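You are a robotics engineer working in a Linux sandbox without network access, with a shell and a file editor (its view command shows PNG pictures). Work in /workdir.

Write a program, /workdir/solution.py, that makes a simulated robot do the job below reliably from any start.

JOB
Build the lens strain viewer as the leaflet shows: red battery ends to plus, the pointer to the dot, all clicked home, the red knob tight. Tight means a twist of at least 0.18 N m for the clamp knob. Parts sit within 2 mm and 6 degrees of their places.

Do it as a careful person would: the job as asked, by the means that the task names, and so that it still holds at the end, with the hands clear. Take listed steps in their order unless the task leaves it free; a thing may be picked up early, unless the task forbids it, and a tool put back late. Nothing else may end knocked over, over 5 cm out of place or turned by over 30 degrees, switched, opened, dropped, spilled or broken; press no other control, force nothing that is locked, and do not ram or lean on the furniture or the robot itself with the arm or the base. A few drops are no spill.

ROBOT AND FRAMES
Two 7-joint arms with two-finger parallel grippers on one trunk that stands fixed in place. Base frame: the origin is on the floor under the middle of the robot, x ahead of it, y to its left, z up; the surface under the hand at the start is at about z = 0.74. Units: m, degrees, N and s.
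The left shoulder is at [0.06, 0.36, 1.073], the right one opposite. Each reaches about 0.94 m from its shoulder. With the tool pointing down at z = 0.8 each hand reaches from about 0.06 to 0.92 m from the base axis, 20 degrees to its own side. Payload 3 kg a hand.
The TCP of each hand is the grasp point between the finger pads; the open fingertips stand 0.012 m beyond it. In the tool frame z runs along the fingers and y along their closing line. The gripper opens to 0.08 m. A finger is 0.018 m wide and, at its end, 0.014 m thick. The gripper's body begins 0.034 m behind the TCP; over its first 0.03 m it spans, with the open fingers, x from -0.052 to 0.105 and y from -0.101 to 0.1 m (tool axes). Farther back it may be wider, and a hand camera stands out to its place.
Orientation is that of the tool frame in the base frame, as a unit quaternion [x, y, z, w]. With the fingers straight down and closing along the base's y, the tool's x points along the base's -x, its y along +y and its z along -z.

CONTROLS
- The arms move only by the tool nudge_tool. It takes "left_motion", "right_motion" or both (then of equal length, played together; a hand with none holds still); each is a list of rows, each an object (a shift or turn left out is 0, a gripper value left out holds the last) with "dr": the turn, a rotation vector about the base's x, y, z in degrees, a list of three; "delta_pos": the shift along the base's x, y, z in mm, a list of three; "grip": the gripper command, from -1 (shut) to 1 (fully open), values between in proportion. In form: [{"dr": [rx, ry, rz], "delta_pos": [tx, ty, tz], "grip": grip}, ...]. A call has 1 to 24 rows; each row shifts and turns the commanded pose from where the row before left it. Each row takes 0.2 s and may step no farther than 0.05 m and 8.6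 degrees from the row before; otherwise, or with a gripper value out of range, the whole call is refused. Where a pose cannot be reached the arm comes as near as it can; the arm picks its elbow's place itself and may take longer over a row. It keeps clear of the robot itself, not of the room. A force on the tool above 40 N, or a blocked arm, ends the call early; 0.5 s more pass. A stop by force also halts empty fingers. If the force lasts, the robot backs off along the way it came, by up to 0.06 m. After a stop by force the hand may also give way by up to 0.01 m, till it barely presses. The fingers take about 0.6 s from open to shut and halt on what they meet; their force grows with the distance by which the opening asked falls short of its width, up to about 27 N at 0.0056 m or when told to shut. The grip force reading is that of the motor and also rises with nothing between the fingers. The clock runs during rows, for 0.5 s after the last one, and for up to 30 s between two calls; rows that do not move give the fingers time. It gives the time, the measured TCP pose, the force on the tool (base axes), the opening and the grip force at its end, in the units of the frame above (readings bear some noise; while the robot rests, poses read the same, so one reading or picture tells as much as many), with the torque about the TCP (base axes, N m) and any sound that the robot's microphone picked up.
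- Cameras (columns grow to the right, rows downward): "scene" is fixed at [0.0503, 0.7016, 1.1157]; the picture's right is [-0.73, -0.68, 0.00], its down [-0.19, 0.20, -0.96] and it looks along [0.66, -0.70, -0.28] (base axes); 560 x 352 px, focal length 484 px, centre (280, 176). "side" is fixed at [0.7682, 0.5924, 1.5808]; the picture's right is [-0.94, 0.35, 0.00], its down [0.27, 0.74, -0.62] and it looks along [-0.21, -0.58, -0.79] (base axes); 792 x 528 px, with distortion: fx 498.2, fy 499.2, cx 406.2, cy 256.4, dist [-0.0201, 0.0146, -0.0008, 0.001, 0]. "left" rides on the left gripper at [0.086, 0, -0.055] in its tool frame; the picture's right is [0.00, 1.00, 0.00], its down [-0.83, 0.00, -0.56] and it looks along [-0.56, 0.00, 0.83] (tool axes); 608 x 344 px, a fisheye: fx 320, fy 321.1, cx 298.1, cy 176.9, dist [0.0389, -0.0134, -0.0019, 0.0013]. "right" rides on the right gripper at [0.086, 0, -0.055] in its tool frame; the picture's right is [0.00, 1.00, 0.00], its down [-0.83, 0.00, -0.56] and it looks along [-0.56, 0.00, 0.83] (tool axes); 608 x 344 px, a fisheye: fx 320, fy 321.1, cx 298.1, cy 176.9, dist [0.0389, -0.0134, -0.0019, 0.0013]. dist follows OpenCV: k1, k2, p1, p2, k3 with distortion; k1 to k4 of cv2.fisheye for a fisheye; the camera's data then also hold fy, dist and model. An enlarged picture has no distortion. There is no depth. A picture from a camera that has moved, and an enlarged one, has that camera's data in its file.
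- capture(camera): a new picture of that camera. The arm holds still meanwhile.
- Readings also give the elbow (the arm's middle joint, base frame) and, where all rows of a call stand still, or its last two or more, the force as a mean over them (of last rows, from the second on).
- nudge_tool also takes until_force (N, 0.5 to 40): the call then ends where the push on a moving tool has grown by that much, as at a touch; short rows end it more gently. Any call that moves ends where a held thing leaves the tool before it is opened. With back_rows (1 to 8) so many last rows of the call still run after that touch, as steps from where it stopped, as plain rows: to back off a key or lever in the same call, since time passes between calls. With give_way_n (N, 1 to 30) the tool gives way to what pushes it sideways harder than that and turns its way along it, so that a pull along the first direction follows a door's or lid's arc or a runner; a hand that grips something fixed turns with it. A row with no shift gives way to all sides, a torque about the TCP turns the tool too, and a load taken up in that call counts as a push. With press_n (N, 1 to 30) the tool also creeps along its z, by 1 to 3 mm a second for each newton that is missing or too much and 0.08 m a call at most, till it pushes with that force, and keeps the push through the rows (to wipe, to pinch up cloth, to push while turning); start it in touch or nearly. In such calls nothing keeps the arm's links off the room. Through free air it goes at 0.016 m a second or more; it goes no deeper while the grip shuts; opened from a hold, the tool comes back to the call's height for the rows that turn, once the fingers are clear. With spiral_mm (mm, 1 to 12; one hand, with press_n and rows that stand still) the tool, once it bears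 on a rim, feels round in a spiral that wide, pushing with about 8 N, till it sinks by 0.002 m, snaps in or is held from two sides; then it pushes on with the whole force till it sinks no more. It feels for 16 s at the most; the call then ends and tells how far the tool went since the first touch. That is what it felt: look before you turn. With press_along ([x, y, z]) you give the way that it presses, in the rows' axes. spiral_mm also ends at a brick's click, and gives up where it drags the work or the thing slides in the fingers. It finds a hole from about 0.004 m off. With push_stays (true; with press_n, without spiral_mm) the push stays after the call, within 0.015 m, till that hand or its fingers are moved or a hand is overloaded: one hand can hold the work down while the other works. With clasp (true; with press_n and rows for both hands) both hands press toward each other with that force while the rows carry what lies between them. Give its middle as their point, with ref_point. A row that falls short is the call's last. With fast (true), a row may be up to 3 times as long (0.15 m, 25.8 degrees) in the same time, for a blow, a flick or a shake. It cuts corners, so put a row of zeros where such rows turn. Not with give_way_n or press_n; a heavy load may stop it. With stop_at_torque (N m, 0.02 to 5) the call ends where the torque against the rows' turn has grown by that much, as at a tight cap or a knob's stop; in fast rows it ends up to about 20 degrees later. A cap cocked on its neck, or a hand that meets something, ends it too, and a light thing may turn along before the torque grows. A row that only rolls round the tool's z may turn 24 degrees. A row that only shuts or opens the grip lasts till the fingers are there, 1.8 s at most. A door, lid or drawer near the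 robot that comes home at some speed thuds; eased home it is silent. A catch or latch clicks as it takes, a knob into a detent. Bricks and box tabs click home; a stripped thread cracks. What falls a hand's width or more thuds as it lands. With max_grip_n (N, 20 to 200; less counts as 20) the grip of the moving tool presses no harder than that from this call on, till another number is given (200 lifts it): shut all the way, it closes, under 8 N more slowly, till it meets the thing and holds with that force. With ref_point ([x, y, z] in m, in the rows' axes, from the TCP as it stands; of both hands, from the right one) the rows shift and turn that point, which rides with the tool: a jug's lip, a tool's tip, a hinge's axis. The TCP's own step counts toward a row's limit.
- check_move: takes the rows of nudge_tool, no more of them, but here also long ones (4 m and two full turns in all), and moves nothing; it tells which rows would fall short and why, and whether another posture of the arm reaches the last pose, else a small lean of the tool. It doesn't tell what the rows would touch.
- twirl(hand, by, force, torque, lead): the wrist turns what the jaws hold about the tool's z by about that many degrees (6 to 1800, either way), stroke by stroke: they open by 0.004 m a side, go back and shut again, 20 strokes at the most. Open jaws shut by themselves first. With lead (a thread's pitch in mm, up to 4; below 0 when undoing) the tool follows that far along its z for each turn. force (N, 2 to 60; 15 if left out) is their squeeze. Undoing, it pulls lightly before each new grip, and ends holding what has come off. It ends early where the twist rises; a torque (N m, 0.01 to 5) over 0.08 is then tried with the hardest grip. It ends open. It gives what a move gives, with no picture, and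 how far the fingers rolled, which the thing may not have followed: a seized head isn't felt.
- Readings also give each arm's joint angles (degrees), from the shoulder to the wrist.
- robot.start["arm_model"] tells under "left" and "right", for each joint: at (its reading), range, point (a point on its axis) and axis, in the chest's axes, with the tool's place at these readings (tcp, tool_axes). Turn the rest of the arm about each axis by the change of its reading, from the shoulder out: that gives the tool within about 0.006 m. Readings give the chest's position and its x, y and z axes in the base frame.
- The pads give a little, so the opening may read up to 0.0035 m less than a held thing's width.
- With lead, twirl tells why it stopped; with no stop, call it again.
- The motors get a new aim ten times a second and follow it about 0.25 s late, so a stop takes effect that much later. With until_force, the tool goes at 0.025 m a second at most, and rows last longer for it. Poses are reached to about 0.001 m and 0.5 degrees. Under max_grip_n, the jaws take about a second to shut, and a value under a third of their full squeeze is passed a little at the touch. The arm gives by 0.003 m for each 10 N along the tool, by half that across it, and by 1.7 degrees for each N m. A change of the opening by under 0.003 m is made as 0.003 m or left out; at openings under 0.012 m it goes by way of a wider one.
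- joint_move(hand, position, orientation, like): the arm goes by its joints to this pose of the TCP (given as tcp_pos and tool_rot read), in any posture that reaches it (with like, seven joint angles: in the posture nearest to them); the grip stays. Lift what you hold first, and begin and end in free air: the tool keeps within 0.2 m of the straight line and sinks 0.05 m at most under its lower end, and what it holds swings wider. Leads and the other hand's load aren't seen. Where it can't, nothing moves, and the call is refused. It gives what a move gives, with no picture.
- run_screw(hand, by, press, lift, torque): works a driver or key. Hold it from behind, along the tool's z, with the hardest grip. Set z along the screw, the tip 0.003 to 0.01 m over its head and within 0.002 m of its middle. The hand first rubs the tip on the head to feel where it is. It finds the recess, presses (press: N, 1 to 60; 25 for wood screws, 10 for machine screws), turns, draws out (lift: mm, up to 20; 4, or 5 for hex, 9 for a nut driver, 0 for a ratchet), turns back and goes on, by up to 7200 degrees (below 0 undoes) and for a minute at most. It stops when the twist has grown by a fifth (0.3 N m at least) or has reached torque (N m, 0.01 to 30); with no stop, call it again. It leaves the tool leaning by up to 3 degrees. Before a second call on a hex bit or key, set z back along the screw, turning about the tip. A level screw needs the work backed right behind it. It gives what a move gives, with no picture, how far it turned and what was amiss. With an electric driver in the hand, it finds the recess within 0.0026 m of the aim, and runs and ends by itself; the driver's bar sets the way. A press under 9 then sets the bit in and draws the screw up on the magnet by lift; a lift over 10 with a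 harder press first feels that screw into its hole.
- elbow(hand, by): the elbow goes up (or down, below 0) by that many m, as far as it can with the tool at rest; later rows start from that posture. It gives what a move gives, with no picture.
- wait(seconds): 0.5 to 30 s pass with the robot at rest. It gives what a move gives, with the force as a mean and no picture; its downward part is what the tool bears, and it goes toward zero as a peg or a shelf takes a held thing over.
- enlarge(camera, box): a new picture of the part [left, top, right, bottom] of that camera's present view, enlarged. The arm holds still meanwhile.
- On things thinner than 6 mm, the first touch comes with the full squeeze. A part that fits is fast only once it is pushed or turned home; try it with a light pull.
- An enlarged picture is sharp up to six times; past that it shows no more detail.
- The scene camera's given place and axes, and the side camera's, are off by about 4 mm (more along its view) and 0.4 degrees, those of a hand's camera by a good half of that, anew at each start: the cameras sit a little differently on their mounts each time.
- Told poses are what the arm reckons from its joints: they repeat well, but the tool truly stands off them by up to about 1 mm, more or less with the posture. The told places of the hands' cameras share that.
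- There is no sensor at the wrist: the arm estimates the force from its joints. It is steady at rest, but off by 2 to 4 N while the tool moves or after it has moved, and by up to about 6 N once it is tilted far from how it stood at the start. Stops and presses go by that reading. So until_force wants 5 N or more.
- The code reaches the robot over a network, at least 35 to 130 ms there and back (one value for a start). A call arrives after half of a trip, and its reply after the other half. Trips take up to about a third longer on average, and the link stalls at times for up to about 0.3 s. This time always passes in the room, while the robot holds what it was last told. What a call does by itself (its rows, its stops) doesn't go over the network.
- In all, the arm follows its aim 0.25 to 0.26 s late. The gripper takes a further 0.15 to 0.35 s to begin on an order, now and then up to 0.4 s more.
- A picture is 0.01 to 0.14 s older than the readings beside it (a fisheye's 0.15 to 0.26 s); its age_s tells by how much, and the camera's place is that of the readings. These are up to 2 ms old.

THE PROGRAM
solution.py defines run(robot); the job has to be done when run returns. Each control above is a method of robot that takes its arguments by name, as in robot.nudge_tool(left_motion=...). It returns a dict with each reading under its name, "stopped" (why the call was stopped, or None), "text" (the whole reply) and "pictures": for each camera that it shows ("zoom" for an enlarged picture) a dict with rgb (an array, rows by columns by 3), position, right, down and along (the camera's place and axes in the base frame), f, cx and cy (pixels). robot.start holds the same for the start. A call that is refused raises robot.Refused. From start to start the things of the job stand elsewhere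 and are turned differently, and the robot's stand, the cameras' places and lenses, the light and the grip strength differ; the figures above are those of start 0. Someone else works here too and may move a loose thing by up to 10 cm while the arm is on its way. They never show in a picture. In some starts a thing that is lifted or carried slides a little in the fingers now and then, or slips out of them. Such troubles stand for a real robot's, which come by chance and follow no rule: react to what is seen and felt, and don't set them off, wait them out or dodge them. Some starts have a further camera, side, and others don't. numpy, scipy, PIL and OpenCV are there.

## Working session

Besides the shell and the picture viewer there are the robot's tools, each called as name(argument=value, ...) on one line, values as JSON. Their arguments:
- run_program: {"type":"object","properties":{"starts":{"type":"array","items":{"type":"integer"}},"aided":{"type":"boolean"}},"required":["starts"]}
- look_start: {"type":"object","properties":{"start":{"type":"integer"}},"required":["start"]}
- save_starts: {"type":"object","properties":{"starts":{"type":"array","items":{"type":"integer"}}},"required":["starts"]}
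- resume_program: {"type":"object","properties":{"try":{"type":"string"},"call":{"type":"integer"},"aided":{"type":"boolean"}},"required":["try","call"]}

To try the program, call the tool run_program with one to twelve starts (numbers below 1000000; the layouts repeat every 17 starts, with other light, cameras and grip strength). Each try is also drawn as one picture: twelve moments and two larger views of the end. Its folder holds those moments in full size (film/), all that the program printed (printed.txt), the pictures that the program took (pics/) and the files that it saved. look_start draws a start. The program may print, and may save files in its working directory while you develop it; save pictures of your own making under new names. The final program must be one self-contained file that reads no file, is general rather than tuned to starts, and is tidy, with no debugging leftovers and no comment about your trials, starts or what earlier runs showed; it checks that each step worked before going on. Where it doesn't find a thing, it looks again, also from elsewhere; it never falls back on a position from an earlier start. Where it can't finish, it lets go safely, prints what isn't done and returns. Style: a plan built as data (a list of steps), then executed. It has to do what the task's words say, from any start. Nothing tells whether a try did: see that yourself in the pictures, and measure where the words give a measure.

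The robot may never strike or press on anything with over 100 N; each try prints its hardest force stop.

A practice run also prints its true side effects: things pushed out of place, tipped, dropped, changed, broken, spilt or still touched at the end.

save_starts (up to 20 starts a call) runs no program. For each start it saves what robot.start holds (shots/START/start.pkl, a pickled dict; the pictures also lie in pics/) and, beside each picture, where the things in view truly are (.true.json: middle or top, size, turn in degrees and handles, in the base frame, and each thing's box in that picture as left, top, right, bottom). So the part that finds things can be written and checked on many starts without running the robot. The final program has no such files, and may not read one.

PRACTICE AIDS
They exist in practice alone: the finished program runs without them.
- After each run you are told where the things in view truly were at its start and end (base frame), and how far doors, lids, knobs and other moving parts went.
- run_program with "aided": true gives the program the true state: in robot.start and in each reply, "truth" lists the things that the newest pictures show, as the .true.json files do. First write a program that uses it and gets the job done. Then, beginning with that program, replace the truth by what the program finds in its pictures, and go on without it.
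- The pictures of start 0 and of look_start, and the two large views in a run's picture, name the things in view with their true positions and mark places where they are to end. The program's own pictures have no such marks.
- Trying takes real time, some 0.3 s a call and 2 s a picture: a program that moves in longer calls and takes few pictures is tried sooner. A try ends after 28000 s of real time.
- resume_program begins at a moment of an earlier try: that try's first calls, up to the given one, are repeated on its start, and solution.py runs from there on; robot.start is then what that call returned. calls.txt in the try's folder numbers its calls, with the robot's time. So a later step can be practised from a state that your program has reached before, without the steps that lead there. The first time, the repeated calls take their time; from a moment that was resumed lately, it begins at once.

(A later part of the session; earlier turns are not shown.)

```bash
cd /workdir && cat src/a_geom.py src/b_models.py src/c_hand.py
```

```text
"""Builds the lens strain viewer with two arms and their hand cameras.

Lengths are in mm and angles in degrees. A pose is a 4 x 4 matrix in the base frame.
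"""
from collections import namedtuple
from dataclasses import dataclass
from itertools import islice, product

import cv2
import numpy as np
from scipy.optimize import least_squares
from scipy.spatial import KDTree
from scipy.spatial.transform import Rotation
from scipy.stats import theilslopes

X, Y, Z = np.eye(3)


# ---------------------------------------------------------------- poses

def unit(v):
    v = np.asarray(v, float)
    return v / (np.linalg.norm(v, axis=-1, keepdims=True) + 1e-12)


def pose(place=(0, 0, 0), axes=None):
    T = np.eye(4)
    T[:3, 3] = place
    if axes is not None:
        T[:3, :3] = axes
    return T


def shift(x=0.0, y=0.0, z=0.0):
    return pose((x, y, z))


def turn(axis, degrees):
    return pose(axes=Rotation.from_rotvec(unit(axis) * np.radians(degrees)).as_matrix())


def twist(v):
    """The pose for a shift v[:3] and a rotation vector v[3:6] in degrees."""
    return pose(v[:3], Rotation.from_rotvec(v[3:6], degrees=True).as_matrix())


def untwist(T):
    return np.r_[T[:3, 3], Rotation.from_matrix(T[:3, :3]).as_rotvec(degrees=True)]


def inverse(T):
    return pose(-T[:3, :3].T @ T[:3, 3], T[:3, :3].T)


def apply(T, points):
    return np.asarray(points, float) @ T[:3, :3].T + T[:3, 3]


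def frame(place, z, x=X):
    """The pose with the given z axis whose x axis lies nearest to x."""
    z = unit(z)
    x = np.asarray(x, float) - z * (z @ x)
    x = unit(x if np.linalg.norm(x) > 1e-6 else np.cross(z, Y if abs(z[1]) < 0.9 else X))
    return pose(place, np.c_[x, np.cross(z, x), z])


def angle(a, b):
    return np.degrees(np.arccos(np.clip(unit(a) @ unit(b), -1, 1)))


def heading(v):
    return np.degrees(np.arctan2(v[1], v[0]))


def wrap(degrees, period=360):
    return (degrees + period / 2) % period - period / 2


def apart(A, B):
    """The distance and the angle between two poses."""
    d = untwist(inverse(A) @ B)
    return np.linalg.norm(d[:3]), np.linalg.norm(d[3:])


def close_to(A, B, distance, tilt):
    """Whether two poses have their origins and their z axes that close together."""
    return apart(A, B)[0] < distance and angle(A[:3, 2], B[:3, 2]) < tilt


def blend(A, B, share):
    """The pose that share of the way from A to B."""
    axes = twist(untwist(inverse(A) @ B) * share)[:3, :3]
    return pose(A[:3, 3] + share * (B[:3, 3] - A[:3, 3]), A[:3, :3] @ axes)


# ---------------------------------------------------------------- shapes

class Solid:
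    """A profile of (radius, z) points swept round an axis, or round a rectangle with the half sides `core`.

    The profile runs from the underside outward and up. `lines` numbers the points whose rings show
    as edges from any side; other rings count only where they bound the outline.
    """
    RIM = 16.0

    def __init__(self, profile, core=(0, 0), at=None, lines=(), outline=True, colour=None):
        self.profile, self.core = np.array(profile, float), np.array(core, float)
        self.at = np.eye(4) if at is None else at
        self.lines, self.outline, self.colour = lines, outline, colour
        self.back = inverse(self.at)
        self.grid = max(0.2, np.ptp(self.profile, axis=0).max() / 300)
        filled = self.profile.copy()
        filled[filled[:, 0] == 0, 0] = -self.core.min() - self.RIM - 1
        self.low = np.array([-self.core.min() - 1, filled[:, 1].min() - self.RIM])
        self.high = filled.max(0) + self.RIM
        inside = np.zeros(np.ceil((self.high - self.low) / self.grid).astype(int)[::-1] + 1, np.uint8)
        cv2.fillPoly(inside, [np.round((filled - self.low) / self.grid).astype(np.int32)], 1)
        depth = cv2.distanceTransform(inside, cv2.DIST_L2, cv2.DIST_MASK_PRECISE)
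        away = cv2.distanceTransform(1 - inside, cv2.DIST_L2, cv2.DIST_MASK_PRECISE)
        self.table = (away - np.maximum(depth - 1, 0)) * self.grid

    def distance(self, points):
        p = apply(self.back, points)
        u, v = np.abs(p[..., 0]) - self.core[0], np.abs(p[..., 1]) - self.core[1]
        r = np.hypot(np.maximum(u, 0), np.maximum(v, 0)) + np.minimum(np.maximum(u, v), 0)
        r0, z0 = np.minimum(r, self.high[0]), np.clip(p[..., 2], self.low[1], self.high[1])
        near = self.table[((z0 - self.low[1]) / self.grid + 0.5).astype(int),
                          ((r0 - self.low[0]) / self.grid + 0.5).astype(int)]
        return near + np.hypot(r - r0, p[..., 2] - z0)

    def ring(self, r, z, step):
        """Points round the solid at a profile point, with their outward directions."""
        count = 4 * max(1, int(round(np.pi * r / 2 / step)))
        a = (np.arange(count) + 0.5) * 2 * np.pi / count
        out = np.c_[np.cos(a), np.sin(a)]
        base, outs = [np.sign(out) * self.core], [out]
        for k in (0, 1):
            n = int(round(2 * self.core[k] / step))
            along = ((np.arange(n) + 0.5) / max(n, 1) * 2 - 1) * self.core[k]
            for side in (-1, 1):
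                base.append(np.outer(along, np.eye(2)[k]) + side * self.core[1 - k] * np.eye(2)[1 - k])
                outs.append(np.tile(side * np.eye(2)[1 - k], (n, 1)))
        out = np.concatenate(outs)
        return np.c_[np.concatenate(base) + r * out, np.full(len(out), z)], np.c_[out, np.zeros(len(out))]

    def surface(self, step):
        points = [self.profile[-1:]]
        for a, b in zip(self.profile[:-1], self.profile[1:]):
            points.append(np.linspace(a, b, int(np.ceil(np.linalg.norm(b - a) / step)), endpoint=False))
        return apply(self.at, np.concatenate([self.ring(r, z, step)[0] for r, z in np.concatenate(points)]))

    def pieces(self):
        """Point sets whose convex hulls together cover the solid."""
        rising = [(a, b) for a, b in zip(self.profile[:-1], self.profile[1:]) if b[1] - a[1] > 0.5]
        a = (np.arange(20) + 0.5) * np.pi / 10
        out = np.c_[np.cos(a), np.sin(a)]
        rings = [[np.c_[np.sign(out) * self.core + r * out, np.full(20, z)] for r, z in ends] for ends in rising]
        return [apply(self.at, np.concatenate(pair)) for pair in rings]

    def edges(self, eye, step):
        """Points and directions of the edges that would show to an eye if nothing were in the way."""
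        eye = apply(self.back, eye)
        run = np.diff(self.profile, axis=0)
        normal = unit(np.c_[run[:, 1], -run[:, 0]])
        points, ways = [np.zeros((0, 3))], [np.zeros((0, 3))]
        for k, (r, z) in enumerate(self.profile[1:-1], 1):
            convex = run[k - 1, 0] * run[k, 1] > run[k - 1, 1] * run[k, 0]
            if k not in self.lines and not (convex and self.outline):
                continue
            p, out = self.ring(r, z, step)
            front = [((eye - p) * (n[0] * out + n[1] * Z)).sum(1) > 0 for n in normal[k - 1:k + 1]]
            keep = front[0] | front[1] if k in self.lines else front[0] != front[1]
            points.append(p[keep])
            ways.append(np.cross(Z, out[keep]))
        corners = {(a * self.core[0], b * self.core[1]) for a in (-1, 1) for b in (-1, 1)}
        for (r, z), d, n in zip(self.profile, run, normal):
            count = int(np.linalg.norm(d) / step + 0.3)
            if n[0] < 0.2 or count == 0 or not self.outline:
                continue
            for corner in map(np.array, corners):
                e = eye[:2] - corner
                cosine = (r - n[1] * (eye[2] - z) / n[0]) / (np.linalg.norm(e) + 1e-9)
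                for side in (-1, 1) if abs(cosine) < 1 else ():
                    a = np.arctan2(e[1], e[0]) + side * np.arccos(cosine)
                    out = np.array([np.cos(a), np.sin(a)])
                    if (out * corner >= 0).all():
                        way = np.r_[d[0] * out, d[1]]
                        points.append(np.r_[corner + r * out, z] + np.outer((np.arange(count) + 0.5) / count, way))
                        ways.append(np.tile(unit(way), (count, 1)))
        return apply(self.at, np.concatenate(points)), np.concatenate(ways) @ self.at[:3, :3].T


def block(half_x, half_y, low, high, at=None, round_by=0.2, **more):
    return Solid([(0, low), (round_by, low), (round_by, high), (0, high)],
                 (half_x - round_by, half_y - round_by), at, **more)


class Shape:
    """Solids, less the hollows `cuts`, with the closed outlines `marks` drawn on them."""

    def __init__(self, solids, cuts=(), marks=(), step=1.5):
        self.solids, self.cuts, self.step = solids, cuts, step
        self.points = np.concatenate([s.surface(2 * step) for s in solids])
        self.middle = (self.points.min(0) + self.points.max(0)) / 2
        self.reach = np.linalg.norm(self.points - self.middle, axis=1).max()
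        self.pieces = [(s.colour, piece) for s in solids for piece in s.pieces()]
        points, ways = [np.zeros((0, 3))], [np.zeros((0, 3))]
        for corners in marks:
            for a, b in zip(corners, np.roll(corners, -1, 0)):
                count = max(1, int(np.linalg.norm(b - a) / min(step, 1.5)))
                points.append(a + np.outer((np.arange(count) + 0.5) / count, b - a))
                ways.append(np.tile(unit(b - a), (count, 1)))
        self.marks = np.concatenate(points), np.concatenate(ways)

    def distance(self, points):
        d = np.min([s.distance(points) for s in self.solids], 0)
        for cut in self.cuts:
            d = np.maximum(d, -cut.distance(points))
        return d

    def edges(self, eye):
        found = [s.edges(eye, self.step) for s in self.solids] + [self.marks]
        return np.concatenate([f[0] for f in found]), np.concatenate([f[1] for f in found])


def clearance(points, bodies, limit=50.0):
    """How far each point is from the nearest of the (shape, pose) bodies, up to the limit."""
    d = np.full(points.shape[:-1], float(limit))
    for shape, T in bodies:
        near = ((points - apply(T, shape.middle)) ** 2).sum(-1) < (shape.reach + limit) ** 2
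        if near.any():
            d[near] = np.minimum(d[near], shape.distance(apply(inverse(T), points[near])))
    return d


def in_sight(points, eye, bodies, margin=-0.25):
    """Which points no body hides from the eye."""
    steps = np.r_[0.6, 1.2, 2, 3, 4.5, np.arange(6, 36, 2.0), np.arange(36, 180, 5.0)]
    steps = steps[steps < np.linalg.norm(eye - points, axis=1).min(initial=999) - 40]
    rays = points[:, None] + steps[:, None] * unit(eye - points)[:, None]
    return clearance(rays, bodies, 5).min(1, initial=5) > margin


def mark(corners, x, y, z):
    return np.c_[np.array(corners, float), np.zeros(len(corners))] + (x, y, z)


def bar(half_x, half_y):
    return [(-half_x, -half_y), (half_x, -half_y), (half_x, half_y), (-half_x, half_y)]


def cross(arm, half):
    quarter = np.array([(arm, -half), (arm, half), (half, half)])
    return np.concatenate([quarter @ turn(Z, a)[:2, :2].T for a in (0, 90, 180, 270)])


def disc(radius):
    a = np.linspace(0, 2 * np.pi, 16, endpoint=False)
    return radius * np.c_[np.cos(a), np.sin(a)]



# ---------------------------------------------------------------- what stands on the table

TABLE_HEIGHT = 740.0


def housing_shape():
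    """The housing, with its origin in the middle of the top face."""
    body = Solid([(0, -38), (7, -38), (8.4, -34.7), (8.4, -1.3), (7.1, 0), (0, 0)], (60.6, 81.6), colour="white")
    socket = Solid([(0, 0), (19.1, 0), (19.1, 6.7), (18.1, 7.7), (0, 7.7)], at=shift(31), lines=(1,), colour="dark")
    shaft = block(2.25, 3, 0, 8.8, shift(33, -66), outline=False)
    clips = [block(10.3, half, -23, top, shift(-37, y), outline=False, colour="dark")
             for y, half, top in ((0, 3, -5), (-47.5, 3, -9), (-9.5, 3, -9), (9.5, 3, -9), (47.5, 3, -9))]
    marks = [mark(disc(2), 14, -66, 0), mark(bar(6.15, 6.15), 31, 68, -1.3), mark(bar(24.9, 54.2), -37, 0, -1.3)]
    for x, z in ((-3, 0), (-19.5, -22.9), (-54.5, -22.9)):
        marks += [mark(cross(4.5, 0.8), x, y, z) for y in (-45.15, 12.2)]
        marks += [mark(bar(0.8, 3.5), x, y, z) for y in (45.15, -12.2)]
    cuts = [block(25.2, 54.5, -23, 20, shift(-37)), block(6.4, 6.4, -20, 20, shift(31, 68))]
    return Shape([body, socket, shaft, *clips], cuts, marks, step=2.5)


def board_shape(fixtures):
    """A parts board, with its origin in the middle of the top face."""
    return Shape([block(125, 125, -12, 0)] + [block(dx, dy, 0, top, shift(x, y)) for x, y, dx, dy, top in fixtures], step=4)


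HOUSING = housing_shape()
CRADLES = [(-92.2 + x, y, dx, 2.9, top) for y in (-13.8, 24.1, 61.2, 99.1)
           for x, dx, top in ((-9.2, 1.8, 12.6), (0, 9, 4.4), (9.2, 1.8, 12.6))]
LEFT_BOARD = board_shape([(70, -80, 16, 16, 18), (76, 4.5, 26.5, 4, 7), (76, 89.2, 16, 4, 7), *CRADLES])
RIGHT_BOARD = board_shape([(-85, 85, 10, 14, 8), (74.7, 82.5, 2.4, 2.4, 8)])
LEAFLET = Shape([block(3, 214, -3, 300, shift(2) @ turn(Y, 27), colour="any"),
                 block(60, 205, 0, 130, shift(134), colour="any")], step=8)


# ---------------------------------------------------------------- the parts, with z up as they sit when built in

def lathe(colour, *profile, **more):
    return Solid(profile, colour=colour, **more)


def pane(radius, low, high):
    """A glass or a filter, in which any colour may show."""
    return lathe("any", (0, low), (radius, low), (radius, high), (0, high), outline=False)


BATTERY = Shape([lathe("blue", (0, -25.25), (6.75, -25.25), (7.25, -24.75), (7.25, 10.5), (0, 10.5), lines=(3,)),
                 lathe("red", (0, 10.5), (7.25, 10.5), (7.25, 23), (6.75, 23.5), (0, 23.5)),
                 lathe(None, (0, 23.5), (2.3, 23.5), (2.3, 25.25), (0, 25.25), outline=False)], step=1)
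COVER = Shape([block(59, 28, 3.3, 6.3, round_by=3, colour="dark"),
               Solid([(0, 0), (0.3, 0), (1.8, 1.5), (1.8, 3.3), (0, 3.3)], (52.7, 23.1), colour="dark"),
               block(17.3, 4.1, 6.3, 17.3, round_by=1.5, colour="dark")], step=2)
DIMMER = Shape([lathe("dark", (0, 0), (11.2, 0), (12, 0.8), (12, 15), (11, 16), (0, 16))], step=1)
LAMP = Shape([lathe("green", (0, 0), (12.5, 0), (13, 0.5), (13, 11.9), (11.7, 13.2), (0, 13.2)),
              lathe("yellow", (0, 13.2), (7, 13.2), (6.2, 14.5), (0, 14.5), lines=(1,))], step=1)
PINS = Shape([lathe(None, (0, -7.8), (0.6, -7.8), (1.4, -6.3), (1.4, 0), (0, 0), at=shift(y=y)) for y in (-6, 6)], step=0.6)
CUP = Shape([lathe("white", (0, 24), (19.7, 24), (19.7, 1.2), (20.9, 0), (23, 0), (23, 26.6), (21.6, 28), (0, 28))], step=1.3)
TEAL = Shape([lathe("teal", (0, 7.5), (18, 7.5), (19, 9), (23.6, 9), (23.6, 1), (24.6, 0), (27.5, 0), (27.5, 12.5),
                    (18.8, 12.5), (18.8, 10.8), (0, 10.8), lines=(2, 9)), pane(18.8, 9, 10.8)], step=1.5)
COLUMN = Shape([block(6, 6, 0, 15.7, colour="white"), block(8, 8, 15.7, 90.6, colour="white"),
                block(12, 12, 90.6, 96.2, colour="white"), block(5, 5, 96.2, 119, colour="white"),
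                lathe(None, (0, 119), (2.85, 119), (2.85, 134), (1.9, 135), (0, 135))], step=1.5)
ARM = Shape([lathe("dark", (21.5, 5), (21.5, 0), (27.8, 0), (27.8, 10.2), (21.5, 10.2), (21.5, 5), at=shift(68)),
             block(13.5, 12.6, 0, 23.6, round_by=4.7, colour="dark"),
             block(18, 12.5, 0, 10.2, shift(26), colour="dark")],
            [block(5.3, 5.3, -5, 30)], [mark(bar(5.3, 5.3), 0, 0, 23.6)], step=2)
CLAMP = Shape([lathe("red", (3.3, 5), (3.3, 0), (8.8, 0), (8.8, 5.1), (13.7, 5.1), (13.7, 15.2), (3.3, 15.2), (3.3, 5),
                     lines=(1, 6))], step=1)
YELLOW = Shape([lathe("yellow", (0, 2.8), (17.9, 2.8), (17.9, 0), (19.5, 0), (21.1, 1.6), (21.1, 8), (26, 8), (26, 19),
                      (19, 19), (17.9, 17.9), (17.9, 6), (0, 6)), pane(17.9, 2.8, 6)], step=1.5)
EYEPIECE = Shape([lathe("dark", (0, 11), (13.9, 11), (13.9, 0), (16.3, 0), (17.4, 1.1), (17.4, 7), (21, 7), (21, 18.6),
                        (24, 28), (21, 28), (17, 18.8), (14, 18.8), (14, 16), (0, 16), lines=(1, 12)),
                  pane(13.9, 11, 16)], step=1.3)


# ---------------------------------------------------------------- the hand, in its tool frame

LENS = frame((86, 0, -55), (-0.5624, 0, 0.8269), Y)
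FINGER = Shape([block(9, 7.25, -6, 12, shift(y=7.25), round_by=1),
                block(10, 4, -11, 11, shift(0, 16, -14) @ turn(X, 30)),
                block(11, 7.5, -35, -22, shift(y=18.5))])
PALM = Shape([block(20, 104, -158, -34, round_by=5),
              block(13, 18, -82, -43, shift(-40)),
              block(13, 15, -25, 1, LENS @ turn(Z, 90)),
              block(32, 6, -6, 6, shift(52, 0, -82) @ turn(Y, -22)),
              Solid([(0, -290), (46, -290), (46, -105), (0, -105)])], step=4)


def fingers(tool, gap):
    return [(FINGER, tool @ turn(Z, a) @ shift(y=gap / 2)) for a in (0, 180)]


def finger_points(gap):
    one = FINGER.points + gap / 2 * Y
    return np.r_[one, one * (1, -1, 1)]


def upright(place, yaw=0.0, pitch=0.0):
    """A tool pose with the fingers down; a pitch above 0 raises the camera's side."""
    return shift(*place) @ turn(Z, yaw) @ turn(Y, 180 + pitch)


def looking_at(point, distance, yaw, pitch):
    """The tool pose that puts a point on the camera's axis."""
    return upright(point - apply(upright((0, 0, 0), yaw, pitch) @ LENS, (0, 0, distance)), yaw, pitch)
```

```bash
cd /workdir && cat src/d_vision.py src/e_kinds.py
```

```text
# ---------------------------------------------------------------- pictures

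class View:
    """An enlarged picture, which has no distortion, with the pose of its camera."""

    def __init__(self, picture):
        u, _, vt = np.linalg.svd(np.c_[picture["right"], picture["down"], picture["along"]])
        self.T = pose(np.array(picture["position"]) * 1000, u @ vt)
        self.rgb = np.asarray(picture["rgb"])
        self.f, self.centre = picture["f"], np.array([picture["cx"], picture["cy"]]) - 0.5
        self.blurred, self.maps = {}, None
        self.tool, self.hand, self.cast = None, [], None

    @property
    def eye(self):
        return self.T[:3, 3]

    def project(self, points):
        p = (np.asarray(points, float) - self.eye) @ self.T[:3, :3]
        return self.centre + self.f * p[..., :2] / np.maximum(p[..., 2:], 1.0)

    def rays(self, pixels):
        p = (np.asarray(pixels, float) - self.centre) / self.f
        return unit(np.concatenate([p, np.ones_like(p[..., :1])], -1) @ self.T[:3, :3].T)

    def on_level(self, pixels, z):
        ray = self.rays(pixels)
        return self.eye + ray * (z - self.eye[2]) / np.minimum(ray[..., 2:], -0.05)

    def scale(self, points):
        """Pixels per mm at these points."""
        return self.f / np.maximum((np.asarray(points, float) - self.eye) @ self.T[:3, 2], 1.0)

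    def holds(self, pixels, margin=3):
        return ((pixels > margin) & (pixels < np.array(self.rgb.shape[1::-1]) - 1 - margin)).all(-1)

    def sample(self, pixels, blur=1.0):
        """Log colours at a two-dimensional array of pixels."""
        level = max(0, int(round(2 * np.log2(blur / 0.7))))
        if level not in self.blurred:
            smooth = cv2.GaussianBlur(self.rgb.astype(np.float32), (0, 0), 0.7 * 2 ** (level / 2))
            self.blurred[level] = np.log(smooth + 25)
        pixels = pixels.astype(np.float32)
        return cv2.remap(self.blurred[level], pixels[..., 0], pixels[..., 1], cv2.INTER_LINEAR,
                         borderMode=cv2.BORDER_REPLICATE)

    def colours(self):
        if self.maps is None:
            self.maps = colour_maps(self.rgb, self.cast)
            hidden = cv2.dilate(self.cover(self.hand), np.ones((21, 21), np.uint8))
            self.maps["seen"] = 1 - hidden.astype(np.float32)
        return self.maps

    def cover(self, bodies, colours=None):
        """The pixels on which the bodies, or their pieces of these colours, fall."""
        mask = np.zeros(self.rgb.shape[:2], np.uint8)
        for shape, T in bodies:
            for colour, piece in shape.pieces:
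                points = apply(T, piece)
                points = points[(points - self.eye) @ self.T[:3, 2] > 10]
                if len(points) and (colours is None or colour in colours):
                    cv2.fillConvexPoly(mask, cv2.convexHull(self.project(points).round().astype(np.int32)), 1)
        return mask

    def read(self, picture, points):
        """A map's values where a two-dimensional array of points falls; 0 outside the picture."""
        pixels = self.project(points).astype(np.float32)
        return cv2.remap(picture, pixels[..., 0], pixels[..., 1], cv2.INTER_LINEAR)


def ramp(value, none, full):
    return np.clip((value - none) / (full - none), 0, 1)


def tints(rgb):
    """Red over green, blue over green and brightness, as logarithms."""
    r, g, b = cv2.split(np.log(cv2.GaussianBlur(rgb.astype(np.float32), (0, 0), 1) + 4))
    return r - g, b - g, (r + g + b) / 3


def table_tint(rgb):
    """How a camera renders the green table, from a picture that shows much of it."""
    tint = np.stack(tints(rgb)[:2], -1).reshape(-1, 2)
    tint = tint[(tint[:, 0] < 0.07) & (tint[:, 1] < 0.02) & (tint.sum(1) < -0.08)]
    for reach in (0.15, 0.06, 0.03):
        tint = tint[np.linalg.norm(tint - np.median(tint, 0), axis=1) < reach]
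    return np.median(tint, 0)


def colour_maps(rgb, cast):
    """For each colour of the job, how well each pixel agrees with it, from 0 to 1."""
    red, blue, light = tints(rgb)
    red, blue = red - cast[0], blue - cast[1]
    glare = ramp(light, 5.35, 5.45)
    table = ramp(np.hypot(red - 0.01, blue + 0.01), 0.11, 0.06) * (1 - glare)
    wood = ramp(red - blue, 0.26, 0.36) * ramp(np.abs(red + 0.7 * blue - 0.13), 0.2, 0.12) * ramp(blue, -0.65, -0.5)
    sums = [cv2.GaussianBlur(cv2.resize(m, None, fx=0.125, fy=0.125, interpolation=cv2.INTER_AREA), (0, 0), 9)
            for m in (table * light + wood * (light - 0.25), table + wood)]
    ground = (sums[0] + 0.05 * (sums[0].sum() + 5) / (sums[1].sum() + 1)) / (sums[1] + 0.05)
    light = light - cv2.resize(ground, light.shape[::-1])
    grey = ramp(red, -0.12, -0.04) * ramp(blue, 0.36, 0.26) * ramp(red + blue, 0, 0.08)
    grey = (1 - table) * ramp(red - blue, 0.36, 0.26) * np.maximum(grey, glare)
    black = ramp(light + 0.3 * table, -0.35, -0.65) * ramp(np.hypot(red - 0.2, blue + 0.05), 0.42, 0.32)
    pale = np.maximum(ramp(light - 2.5 * (blue - red + 0.1), -0.15, 0.1), glare)
    return {"table": table * (1 - black), "wood": wood * ramp(light, -0.5, -0.2), "grey": grey,
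            "white": grey * pale, "dark": np.maximum(black, grey * (1 - pale)),
            "blue": ramp(blue, 0.25, 0.4) * ramp(blue - red, 0.2, 0.4),
            "red": ramp(red, 0.5, 0.7) * ramp(red + blue, 0.1, 0.35),
            "yellow": ramp(red + blue, -0.12, -0.25) * ramp(red, -0.02, 0.08) * ramp(blue, -0.25, -0.35),
            "green": ramp(red + blue, -0.15, -0.3) * ramp(red, 0.08, -0.02) * ramp(blue - 0.15 * red, -0.1, -0.18),
            "teal": ramp(red, -0.1, -0.25) * ramp(blue - 0.15 * red, -0.18, -0.1) * ramp(blue + 0.2 * red, 0.3, 0.2)}


def visible_edges(view, shape, T, others=()):
    """The points and directions, in the shape's frame, of the edges that the view should show."""
    points, ways = shape.edges(apply(inverse(T), view.eye))
    world = apply(T, points)
    keep = view.holds(view.project(world))
    keep[keep] = in_sight(world[keep], view.eye, [(shape, T), *others])
    if view.hand:
        keep[keep] = in_sight(world[keep], view.eye, view.hand, 0.5)
    return points[keep], ways[keep]


def match_edges(view, T, points, ways, width):
    """Seeks each edge point within `width` mm across its edge.

    Gives the pixels found, the unit directions across the edges and a weight for each, 0 where none shows.
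    """
    if len(points) == 0:
        return np.zeros((0, 2)), np.zeros((0, 2)), np.zeros(0)
    world = apply(T, points)
    pixels, scale = view.project(world), view.scale(world)
    along = unit(view.project(apply(T, points + 0.1 * ways)) - pixels)
    across = along[:, ::-1] * (1, -1)
    pitch = max(0.5, width * np.median(scale) / 10)
    count = int(np.ceil(max(width * np.median(scale), 1.5) / pitch)) + 2
    offsets = np.arange(-count, count + 1) * pitch
    line = pixels[:, None] + offsets[:, None] * across[:, None]
    spread = np.maximum(0.3 * scale, 1)[:, None, None] * along[:, None]
    colours = sum(view.sample(line + k * spread, 0.7 * pitch) for k in (-1, 0, 1)) / 3
    slope = np.linalg.norm(colours[:, 2:] - colours[:, :-2], axis=2) / (2 * pitch) * max(1.5, pitch)
    before, middle, after = slope[:, :-2], slope[:, 1:-1], slope[:, 2:]
    peaks = np.where((middle >= before) & (middle > after), middle, 0)
    best = (np.sqrt(peaks) * np.exp(-0.5 * (offsets[2:-2] / offsets[-3]) ** 2)).argmax(1)
    a, b, c, strength = (m[np.arange(len(best)), best] for m in (before, middle, after, peaks))
    offset = offsets[2:-2][best] + pitch * np.clip(0.5 * (a - c) / np.minimum(a - 2 * b + c, -1e-6), -0.5, 0.5)
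    return pixels + offset[:, None] * across, across, np.clip((strength - 0.02) / 0.06, 0, 1)


Match = namedtuple("Match", "T share surplus")  # the share of the expected edges found; their length less the missing


def fit(shape, start, views, widths=(3, 1.5, 0.8, 0.4), leeway=(20, 20, 20, 30, 30, 30), axes=None, others=(),
        riding=None):
    """Moves a shape from `start` onto its edges in the views.

    `leeway` tells how far the pose may be off, along and about `axes` (else the base's). With `riding`,
    one pose for each view, the shape's pose is meant relative to these.
    """
    axes = np.eye(3) if axes is None else axes[:3, :3]
    riding = riding or [np.eye(4)] * len(views)
    stiffness = 1 / np.array(leeway, float) ** 2
    state, share = np.zeros(6), 0.0

    def placed(v):
        return pose(start[:3, 3] + axes @ v[:3], twist(np.r_[0, 0, 0, axes @ v[3:]])[:3, :3] @ start[:3, :3])

    grain = np.median([1 / view.scale(apply(base @ start, shape.middle)) for view, base in zip(views, riding)])
    for width in np.maximum(widths, 2.5 * grain):
        T = placed(state)
        edges = [visible_edges(view, shape, base @ T, others) for view, base in zip(views, riding)]
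        if sum(len(points) for points, _ in edges) < 12:
            return Match(T, 0.0, 0.0)
        for _ in range(2):
            T = placed(state)
            found = [match_edges(view, base @ T, *e, width) for view, base, e in zip(views, riding, edges)]
            weight = np.concatenate([f[2] for f in found])

            def misses(v):
                parts = []
                for view, base, (points, _), (pixels, across, _) in zip(views, riding, edges, found):
                    world = apply(base @ placed(v), points)
                    parts.append(((view.project(world) - pixels) * across).sum(1) / view.scale(world))
                return np.concatenate(parts)

            miss = misses(state)
            slopes = np.stack([(misses(state + 0.01 * e) - miss) / 0.01 for e in np.eye(6)], 1)
            step = np.zeros(6)
            for spread in (0.6, 0.4, 0.25, 0.25):
                w = weight / (1 + ((miss + slopes @ step) / (spread * width)) ** 2) ** 2 / max(width, 0.7) ** 2
                step = -np.linalg.solve(slopes.T @ (slopes * w[:, None]) + np.diag(stiffness),
                                        slopes.T @ (w * miss) + stiffness * state)
            state = state + step
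            share = np.mean(np.minimum(2 * weight, 1) * (np.abs(miss + slopes @ step) < max(0.45, 0.35 * width)))
    return Match(placed(state), share, (2 * share - 1) * len(miss) * shape.step)


def fit_about(shape, start, views, reach, enough, *settings, **more):
    """Fits a shape whose parallel edges invite a false match: from starts all round, till the share is enough."""
    matches = []
    for x, y in sorted(product((0, -reach, reach), repeat=2), key=np.linalg.norm):
        matches.append(fit(shape, shift(x, y) @ start, views, *settings, **more))
        if matches[-1].share > enough:
            break
    return max(matches, key=lambda match: match.share)


# ---------------------------------------------------------------- what is known of each part beforehand

def facings(count):
    """Poses whose z axes cover the sphere, the upright ones first, each with a level y axis."""
    k = np.arange(count) + 0.5
    tilts, yaws = np.degrees(np.arccos(1 - 2 * k / count)), 137.508 * k
    return [np.eye(4), turn(Y, 180)] + [turn(Z, yaw) @ turn(Y, tilt) for yaw, tilt in zip(yaws, tilts)]


def spun(period, leans, step=8):
    """Poses of a flat or long thing, at any heading."""
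    return [turn(Z, yaw) @ lean for lean in leans for yaw in np.arange(0, period, step)]


# The fingers close across a part's z axis, on a point that lies `depth` beyond the TCP.
# A grasp with a price under 20 may build the part in; the others serve only to move it.
Grasp = namedtuple("Grasp", "point width depth price")


def grasps(width, depth, prices):
    """Grasps on the axis, at the heights for which prices are given."""
    return [Grasp((0, 0, height), width, depth, price) for height, price in prices.items()]


@dataclass
class Kind:
    name: str
    shape: Shape
    poses: list            # how it may lie, for the search in the pictures
    grasps: list
    spin: float = 15       # the turn about z from one closing line to the next
    period: float = 0      # the turn about z after which it fits its seat again; 0 for any
    rests: tuple = (0, 90)  # the tilts of z at which it can be set down, best first
    hollows: tuple = ()    # (x, z, radius) of openings, through which anything may show

    @property
    def round(self):
        return self.spin < 90

    @property
    def colours(self):
        return {solid.colour for solid in self.shape.solids} - {None, "any"}


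ANY_WAY = facings(150)
FLAT = [np.eye(4), turn(X, 20), turn(X, -20)]
FALLEN = [turn(Y, 10) @ turn(X, 180), turn(Y, -11) @ turn(X, 90), turn(Y, -11) @ turn(X, -90),
          turn(Y, -25), turn(Y, -50), turn(Y, 25)]
KINDS = {kind.name: kind for kind in (
    Kind("battery", BATTERY, spun(180, [turn(Y, tilt) for tilt in (90, 72, 108, 55, 125)]) + [np.eye(4)],
         grasps(14.5, 7.5, {0: 0, 4: 8, -4: 8, 10: 20, -10: 20, 17: 28, -17: 28}), rests=(90,)),
    Kind("cover", COVER, spun(180, FLAT + [turn(Y, 12), turn(Y, -12)], 6),
         [Grasp((x, 0, 13.5), 8, 6, abs(x)) for x in (0, -12, 12)], 180, 180, (0,)),
    Kind("dimmer knob", DIMMER, ANY_WAY, grasps(24, 6, {9: 0, 12: 8, 6: 20}), period=360),
    Kind("lamp", LAMP, ANY_WAY, grasps(26, 6, {8: 0, 10.5: 8, 4.5: 20}), period=180),
    Kind("diffuser cup", CUP, ANY_WAY, grasps(46, 6, {16: 0, 21: 8, 9: 20})),
    Kind("teal ring", TEAL, ANY_WAY, grasps(55, 6, {8: 0, 10.5: 8, 4: 20}), hollows=((0, 13, 20), (0, 0, 21))),
    Kind("column", COLUMN, spun(90, [np.eye(4)]) + spun(360, [turn(Y, 88)], 5),
         grasps(10, 6, {107: 0}) + grasps(16, 6, {70: 15}), 90, 90, (90,)),
    Kind("filter arm", ARM, spun(360, FLAT + FALLEN), grasps(25.2, 6, {17: 0}), 180, 360, (0,),
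         ((68, 0, 22), (68, 10, 22))),
    Kind("clamp knob", CLAMP, ANY_WAY, grasps(28, 6, {10: 0, 12.5: 8, 7.5: 20})),
    Kind("yellow ring", YELLOW, ANY_WAY, grasps(52, 6, {15.5: 0, 17: 8, 11: 20}), hollows=((0, 19, 18), (0, 0, 18))),
    Kind("eyepiece", EYEPIECE, ANY_WAY, grasps(48, 3, {27.5: 0}) + grasps(44, 6, {14: 20}),
         hollows=((0, 19, 15), (0, 0, 14))))}


def kind_of(name):
    return KINDS[name.rstrip(" 12")]
```

```bash
cd /workdir && cat src/f_find.py
```

```text
# ---------------------------------------------------------------- finding things in pictures

def grid(xs, ys, zs):
    return np.stack(np.meshgrid(xs, ys, zs, indexing="ij"), -1).reshape(-1, 3)


def outline(half_x, half_y, z, count=6):
    """Points on a level rectangle."""
    points = grid(np.linspace(-half_x, half_x, count), np.linspace(-half_y, half_y, count), [z])
    return points[(np.abs(points[:, :2]) > (half_x - 1, half_y - 1)).any(1)]


def sweep(views, probes, around, spans, turned):
    """Gives level poses near `around`, with their scores, at which the probes agree with the views, the best first.

    A probe is a colour, a sign and the points where that colour is to show, or not to show.
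    """
    def agreement(places, yaw):
        total = 0
        for colour, sign, points in probes:
            points = places[:, None] + apply(turn(Z, yaw), points)
            hits = sum(view.read((2 * view.colours()[colour] - 1) * view.colours()["seen"], points) for view in views)
            seen = sum(view.read(view.colours()["seen"], points) for view in views)
            total = total + sign * (hits / (seen + 0.2)).mean(1)
        return total / len(probes)

    def peaks(place, yaw, spans, turned, step, turn_step):
        places = place + grid(*(np.arange(-span, span + 1, step) for span in spans), [0])
        yaws = yaw + np.arange(-turned, turned + 0.1, turn_step)
        scores = np.array([agreement(places, each) for each in yaws])
        while scores.max() > -1:
            k, j = np.unravel_index(scores.argmax(), scores.shape)
            yield places[j], yaws[k], scores[k, j]
            scores[np.outer(np.abs(wrap(yaws - yaws[k])) < 13, np.linalg.norm(places - places[j], axis=1) < 45)] = -1

    for place, yaw, _ in peaks(around[:3, 3], heading(around[:3, 0]), spans, turned, 10, 6):
        place, yaw, score = next(peaks(place, yaw, (9, 9), 6, 2, 1.5))
        yield shift(*place) @ turn(Z, yaw), score


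def likeness(view, kind, bodies, site=None):
    """A map that is 1 on the part's colours, -1 on the ground, and 0 where known bodies leave the matter open."""
    maps = view.colours()
    own = np.max([maps[colour] for colour in kind.colours], 0)
    ground = np.max([maps[colour] for colour in {"table", "wood", "white"} - kind.colours], 0)
    blind = view.cover(bodies, kind.colours | {"any"})
    if site is not None:
        around = site + np.r_[outline(kind.shape.reach / 2, kind.shape.reach / 2, 0, 3), np.zeros((1, 3))]
        standing = [body for body in bodies if body[0] not in (LEFT_BOARD, RIGHT_BOARD)]
        blind |= view.cover([body for body in standing if not in_sight(around, view.eye, [body], -2).all()])
    seen = maps["seen"] * (1 - cv2.dilate(blind, np.ones((5, 5), np.uint8)))
    return (own - ground) * seen, seen


def sites(views, kind, bodies, area, height, count=4):
    """The places at a height over a polygon of the table where most of the part's colour lies."""
    low, step = area.min(0) - 20, 3
    xs, ys = (np.arange(a, b, step) for a, b in zip(low, area.max(0) + 20))
    ground = grid(xs, ys, [TABLE_HEIGHT + height]).reshape(len(xs), len(ys), 3)
    own, seen = 0, 0
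    for view in views:
        like, open_to_view = likeness(view, kind, bodies)
        own, seen = own + view.read(np.maximum(like, 0), ground), seen + view.read(open_to_view, ground)
    inside = cv2.fillConvexPoly(np.zeros(own.shape, np.uint8), ((area - low) / step)[:, ::-1].astype(np.int32), 1)
    own = (own / (seen + 0.5)) ** 2 * cv2.dilate(inside, np.ones((7, 7), np.uint8))
    spread = kind.shape.reach / 2 / step
    density = cv2.GaussianBlur(own, (0, 0), spread) - 0.7 * cv2.GaussianBlur(own, (0, 0), 2 * spread)
    peaks = (density == cv2.dilate(density, np.ones((7, 7), np.uint8))) & (density > 0.01)
    return ground[peaks][np.argsort(-density[peaks])[:count]]


class Window:
    """A view's likeness map round a site, redrawn on a plane that faces the camera, to try outlines on."""

    def __init__(self, view, kind, bodies, site, leeway):
        self.kind, self.eye, self.plane = kind, view.eye, frame(site, site - view.eye)
        self.pitch = kind.shape.reach / 22
        self.half, self.slack = 30, int(np.ceil(1.5 * leeway / self.pitch))
        ticks = np.arange(-self.half - self.slack, self.half + self.slack + 1) * self.pitch
        points = apply(self.plane, grid(ticks, ticks, [0])).reshape(len(ticks), len(ticks), 3).swapaxes(0, 1)
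        like, seen = likeness(view, kind, bodies, site)
        blur = max(0.4 * self.pitch * view.scale(site), 0.5)
        self.like = view.read(cv2.GaussianBlur(like, (0, 0), blur), points)
        self.weight = view.read(seen, points)[self.slack:-self.slack, self.slack:-self.slack].mean()

    def draw(self, canvas, points, value):
        p, eye = apply(inverse(self.plane), points), apply(inverse(self.plane), self.eye)
        pixels = p[:, :2] * eye[2] / (eye[2] - p[:, 2:]) / self.pitch + self.half
        cv2.fillConvexPoly(canvas, cv2.convexHull((pixels * 8).astype(np.int32)), value, cv2.LINE_8, 3)

    def scores(self, T, shifts):
        """How well the part's outline at the pose fits, for each shift of that pose."""
        body = np.zeros((2 * self.half + 1,) * 2, np.float32)
        for colour, piece in self.kind.shape.pieces:
            if colour:
                self.draw(body, apply(T, piece), 1)
        body = cv2.blur(body, (2, 2), anchor=(0, 0)) * cv2.blur(body, (2, 2))
        template = 2 * body - cv2.dilate(body, np.ones((7, 7), np.uint8))
        for x, z, radius in self.kind.hollows:
            middle = apply(T, (x, 0, z))
            if ((self.eye - middle) @ T[:3, 2] > 0) == (z > 0):
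                self.draw(template, apply(T, mark(disc(radius), x, 0, z)), 0)
        match = cv2.matchTemplate(self.like, template, cv2.TM_CCORR) / np.abs(template).sum()
        at = (shifts @ self.plane[:3, :2] / self.pitch + self.slack).astype(np.float32)
        return cv2.remap(match, at[None, :, 0], at[None, :, 1], cv2.INTER_LINEAR)[0]


def outlines_at(site, views, kind, bodies, leeway=14):
    """The poses near a site at which the part's outline fits the views, best first, with their scores."""
    windows = [Window(view, kind, bodies, site, leeway) for view in views if view.holds(view.project(site))]
    windows = sorted((w for w in windows if w.weight > 0.3), key=lambda w: -w.weight)[:4]
    if not windows:
        return []
    weight = max(sum(w.weight for w in windows), 1.2)

    def best(axes, shifts):
        T = shift(*site) @ axes @ shift(*-kind.shape.middle)
        lowest = min(apply(T, piece)[:, 2].min() for _, piece in kind.shape.pieces) + shifts[:, 2]
        scores = sum(w.scores(T, shifts) for w in windows) / weight - 0.03 * np.maximum(TABLE_HEIGHT - 1 - lowest, 0)
        return scores.max(), axes, shifts[scores.argmax()]

    ticks = np.arange(-leeway, leeway + 1, 2.0)
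    everywhere = grid(ticks, ticks, ticks)
    found = sorted((best(axes, everywhere) for axes in kind.poses), key=lambda f: -f[0])
    chosen = []
    for score, axes, by in found:
        alike = [angle(axes[:3, 2], other[:3, 2]) if kind.round else apart(axes, other)[1] for _, other, _ in chosen]
        if min(alike, default=180) > 30 and score > found[0][0] - 0.12 and len(chosen) < 4:
            chosen.append((score, axes, by))
    near, refined = grid(*[np.arange(-3, 3.1, 0.75)] * 3), []
    for _, axes, by in chosen:
        turns = grid((-6, 0, 6), (-6, 0, 6), [0] if kind.round else (-3, 0, 3))
        score, axes, by = max((best(axes @ twist(np.r_[0, 0, 0, v]), by + near) for v in turns), key=lambda f: f[0])
        refined.append((shift(*site + by) @ axes @ shift(*-kind.shape.middle), score))
    return sorted(refined, key=lambda f: -f[1])


def stripe(views, T, z, bodies):
    """The heading and the contrast of the brightest radial stripe on a face of the dimmer knob; None if not in sight."""
    middle, out = apply(T, (0, 0, z)), T[:3, 2] * (1 if z else -1)
    views = [view for view in views if angle(view.eye - middle, out) < 82 and view.holds(view.project(middle), 20)
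             and in_sight(middle[None] + out, view.eye, bodies + view.hand)[0]]
    if not views:
        return None

    def light(view, points):
        return view.sample(view.project(apply(T, points))).mean(2)

    along, across, headings = np.arange(3, 9.5, 0.5), np.arange(-3, 3.05, 0.1), np.arange(0, 360, 2.0)
    spokes = np.stack([apply(turn(Z, a), grid(along, [0], [z])) for a in headings])
    shine = np.mean([light(view, spokes) for view in views], 0)
    shine = np.quantile(shine - np.median(shine, 0), 0.3, axis=1)
    found = headings[cv2.GaussianBlur(np.tile(shine, 3), (0, 0), 3).ravel()[180:360].argmax()]
    band = apply(turn(Z, found), grid(along, across, [z])).reshape(len(along), len(across), 3)
    slopes, strengths = [], []
    for view, side in product(views, (1, -1)):
        rise = side * np.gradient(light(view, band), axis=1)
        weights = np.maximum(rise - 0.6 * rise.max(1, keepdims=True), 1e-9)
        slopes.append(theilslopes(weights @ across / weights.sum(1), along)[0])
        strengths.append(rise.max(1).min() ** 2 + 1e-9)
    return found + np.degrees(np.arctan(np.average(slopes, weights=strengths))), shine.max()


def pins(views, T, bodies):
    """The heading of the lamp's pins, or None. They are measured against its body in each view on its own."""
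    places = [fit(LAMP, T, [view], (1.2, 0.6, 0.4), (1, 1, 1, 0.1, 0.1, 0.1), others=bodies).T for view in views]
    best = max((fit(PINS, turn(Z, a), views, (1.2, 0.6, 0.4), (0.05, 0.05, 0.3, 0.1, 0.1, 10), others=[(LAMP, T), *bodies],
                    riding=places) for a in range(0, 180, 15)), key=lambda match: match.surplus)
    return heading(best.T[:3, 0]) if best.surplus > 8 else None


def keyed(views, kind, T, bodies):
    """The pose turned about its z so that the pointer or the pins lie as the views show; None if they don't show."""
    spin = 0
    if kind.shape is DIMMER:
        found = stripe(views, T, 16.2, bodies)
        spin = found[0] if found and found[1] > 0.1 else None
    elif kind.shape is LAMP:
        spin = pins(views, T, bodies)
    return None if spin is None else T @ turn(Z, spin)


def paintwork(views, kind, T, bodies):
    """From -1 to 1, how well a part of two colours shows them where the pose has them."""
    votes = [0.0]
    for solid in kind.shape.solids[:2] if len(kind.colours) > 1 else ():
        other, = kind.colours - {solid.colour}
        points = apply(T, solid.surface(2))
        for view in views:
            shown = points[in_sight(points, view.eye, [(kind.shape, T), *bodies, *view.hand], -0.1)]
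            if len(shown) > 8:
                votes.append(view.read(view.colours()[solid.colour] - 3 * view.colours()[other], shown[None]).mean())
    return np.clip(np.mean(votes), -1, 1)


def right_way_up(views, kind, T, bodies):
    """From -1 to 1, how well the stripe, the pins or the colours agree with the end that the pose has on top."""
    if kind.shape is DIMMER:
        faces = [(sign, stripe(views, T, z, bodies)) for sign, z in ((1, 16), (-1, 0))]
        return np.clip(sum(sign * (2 * ramp(face[1], 0.08, 0.2) - 1) for sign, face in faces if face), -1, 1)
    near = [view for view in views if np.linalg.norm(view.eye - T[:3, 3]) < 220]
    pinned = kind.shape is LAMP and len(near) > 0 and pins(near, T, bodies) is not None
    return 0.7 * paintwork(views, kind, T, bodies) + 0.3 if pinned else paintwork(views, kind, T, bodies)


def likeliest(views, kind, starts, bodies, leeway, axes=None):
    """The best fit from several starts close to each other, of which the first is the expected one."""
    matches = [fit(kind.shape, T, views, (2.5, 1.5, 0.8, 0.4), leeway, axes, bodies) for T in starts]
    return max(matches, key=lambda m: m.share + m.surplus / 1000 + 0.4 * paintwork(views, kind, m.T, bodies)
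               + 0.12 * (m is matches[0]))


def settle(views, kind, starts, bodies, widths=(4, 2.5, 1.5, 0.8, 0.5)):
    """Fits the part from each start, and from the best fits turned over, which look much the same; gives the best."""
    def fitted(T):
        match = fit(kind.shape, T, views, widths, (6, 6, 6, 12, 12, 12), others=bodies)
        sunk = apply(match.T, kind.shape.points)[:, 2].min() < TABLE_HEIGHT - 7
        return Match(match.T, 0.0, -abs(match.surplus) - 100) if sunk else match

    waist = kind.shape.middle[2] if kind.round else kind.shape.solids[0].profile[:, 1].mean()
    over = shift(z=2 * waist) @ turn(X, 180)
    matches = sorted(map(fitted, starts), key=lambda m: -m.surplus)[:2]
    turned = [fitted(match.T @ over) for match in matches]
    matches += [*turned, fitted(max(turned, key=lambda m: m.surplus).T @ over)]
    most = max(abs(match.surplus) for match in matches) + 1e-6
    return max(matches, key=lambda m: m.surplus / most + 0.4 * right_way_up(views, kind, m.T, bodies))


def seek(views, kind, bodies, places):
    """The best fit of the part at any of the places, or None."""
    middle, rated = kind.shape.middle, []
    for site in places:
        outlines = outlines_at(site, views, kind, bodies)
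        if not outlines or outlines[0][1] < 0.25:
            continue
        there = shift(*apply(outlines[0][0], middle))
        tilts = [turn(Z, yaw) @ turn(Y, tilt) for tilt in (24, 50, 90) for yaw in range(0, 360, 60)]
        usual = [there @ turn(Y, kind.rests[0]) @ shift(*-middle)] * kind.round
        match = settle(views, kind, [T for T, _ in outlines] + usual, bodies)
        if kind.round and match.share < 0.75 and outlines[0][1] > 0.5:
            match = settle(views, kind, [match.T] + [there @ tilt @ shift(*-middle) for tilt in tilts], bodies)
        rated.append((outlines[0][1] + match.share, match))
        if rated[-1][0] > 1.45:
            break
    score, match = max(rated, key=lambda r: r[0], default=(0, None))
    return match if score > 0.95 and match.share > 0.45 else None


BOARD_PROBES = [("wood", 1, outline(116, 116, 0, 8)), ("wood", -1, outline(137, 137, -12, 8))]
LEAFLET_PROBES = [("grey", 1, apply(turn(Y, 27), grid([0], np.linspace(-200, 200, 11), (8, 40)))),
                  ("table", 1, grid([-12], np.linspace(-200, 200, 11), [0])),
                  ("grey", 1, apply(turn(Y, 27), grid([0], (-203, 203), (8, 25, 45)))),
                  ("table", 1, grid((-5, 5), (-222, 222), [0]))]


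def find_housing(views, riders):
    """The housing's pose, or None. The riders are the bodies built onto it, in its frame."""
    rim = outline(61, 80, 0)
    probes = [("white", 1, rim[clearance(rim + 3 * Z, riders) > 3]), ("white", -1, outline(86, 107, -22))]
    probes += [("dark", 1, apply(at, outline(53, 22, 6))) for shape, at in riders if shape is COVER]
    best = Match(None, 0.6, 0)
    for T, score in islice(sweep(views, probes, shift(600, 0, TABLE_HEIGHT + 38), (260, 260), 180), 8):
        if score < 0.3 or best.share > 0.82:
            break
        match = fit_about(HOUSING, T, views, 6, 0.85, (8, 5, 3, 1.5), (9, 9, 4, 1, 1, 5),
                          others=[(shape, T @ at) for shape, at in riders])
        best = max(best, match, key=lambda m: m.share)
    return None if best.T is None else shift(*best.T[:2, 3], TABLE_HEIGHT + 38) @ turn(Z, heading(best.T[:3, 0]))


def find_board(views, shape, around):
    T, score = next(sweep(views, BOARD_PROBES, around, (130, 130), 42))
    return fit_about(shape, T, views, 4, 0.66, (3, 1.5, 0.8), (9, 9, 0.1, 0.01, 0.01, 5)).T if score > 0.4 else None


def find_leaflet(views, around):
    T, score = next(sweep(views, LEAFLET_PROBES, around, (120, 220), 36))
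    return T if score > 0.3 else None


def table_outline(views):
    """The convex outline of as much of the green table as the views show."""
    corners = []
    for view in views:
        green = cv2.erode(np.uint8(view.colours()["table"] * view.colours()["seen"] > 0.7), np.ones((9, 9), np.uint8))
        patches, _ = cv2.findContours(green, cv2.RETR_EXTERNAL, cv2.CHAIN_APPROX_SIMPLE)
        corners += [view.on_level(p[:, 0], TABLE_HEIGHT)[:, :2] for p in patches if cv2.contourArea(p) > 8000]
    return cv2.convexHull(np.concatenate(corners).astype(np.float32))[:, 0]
```

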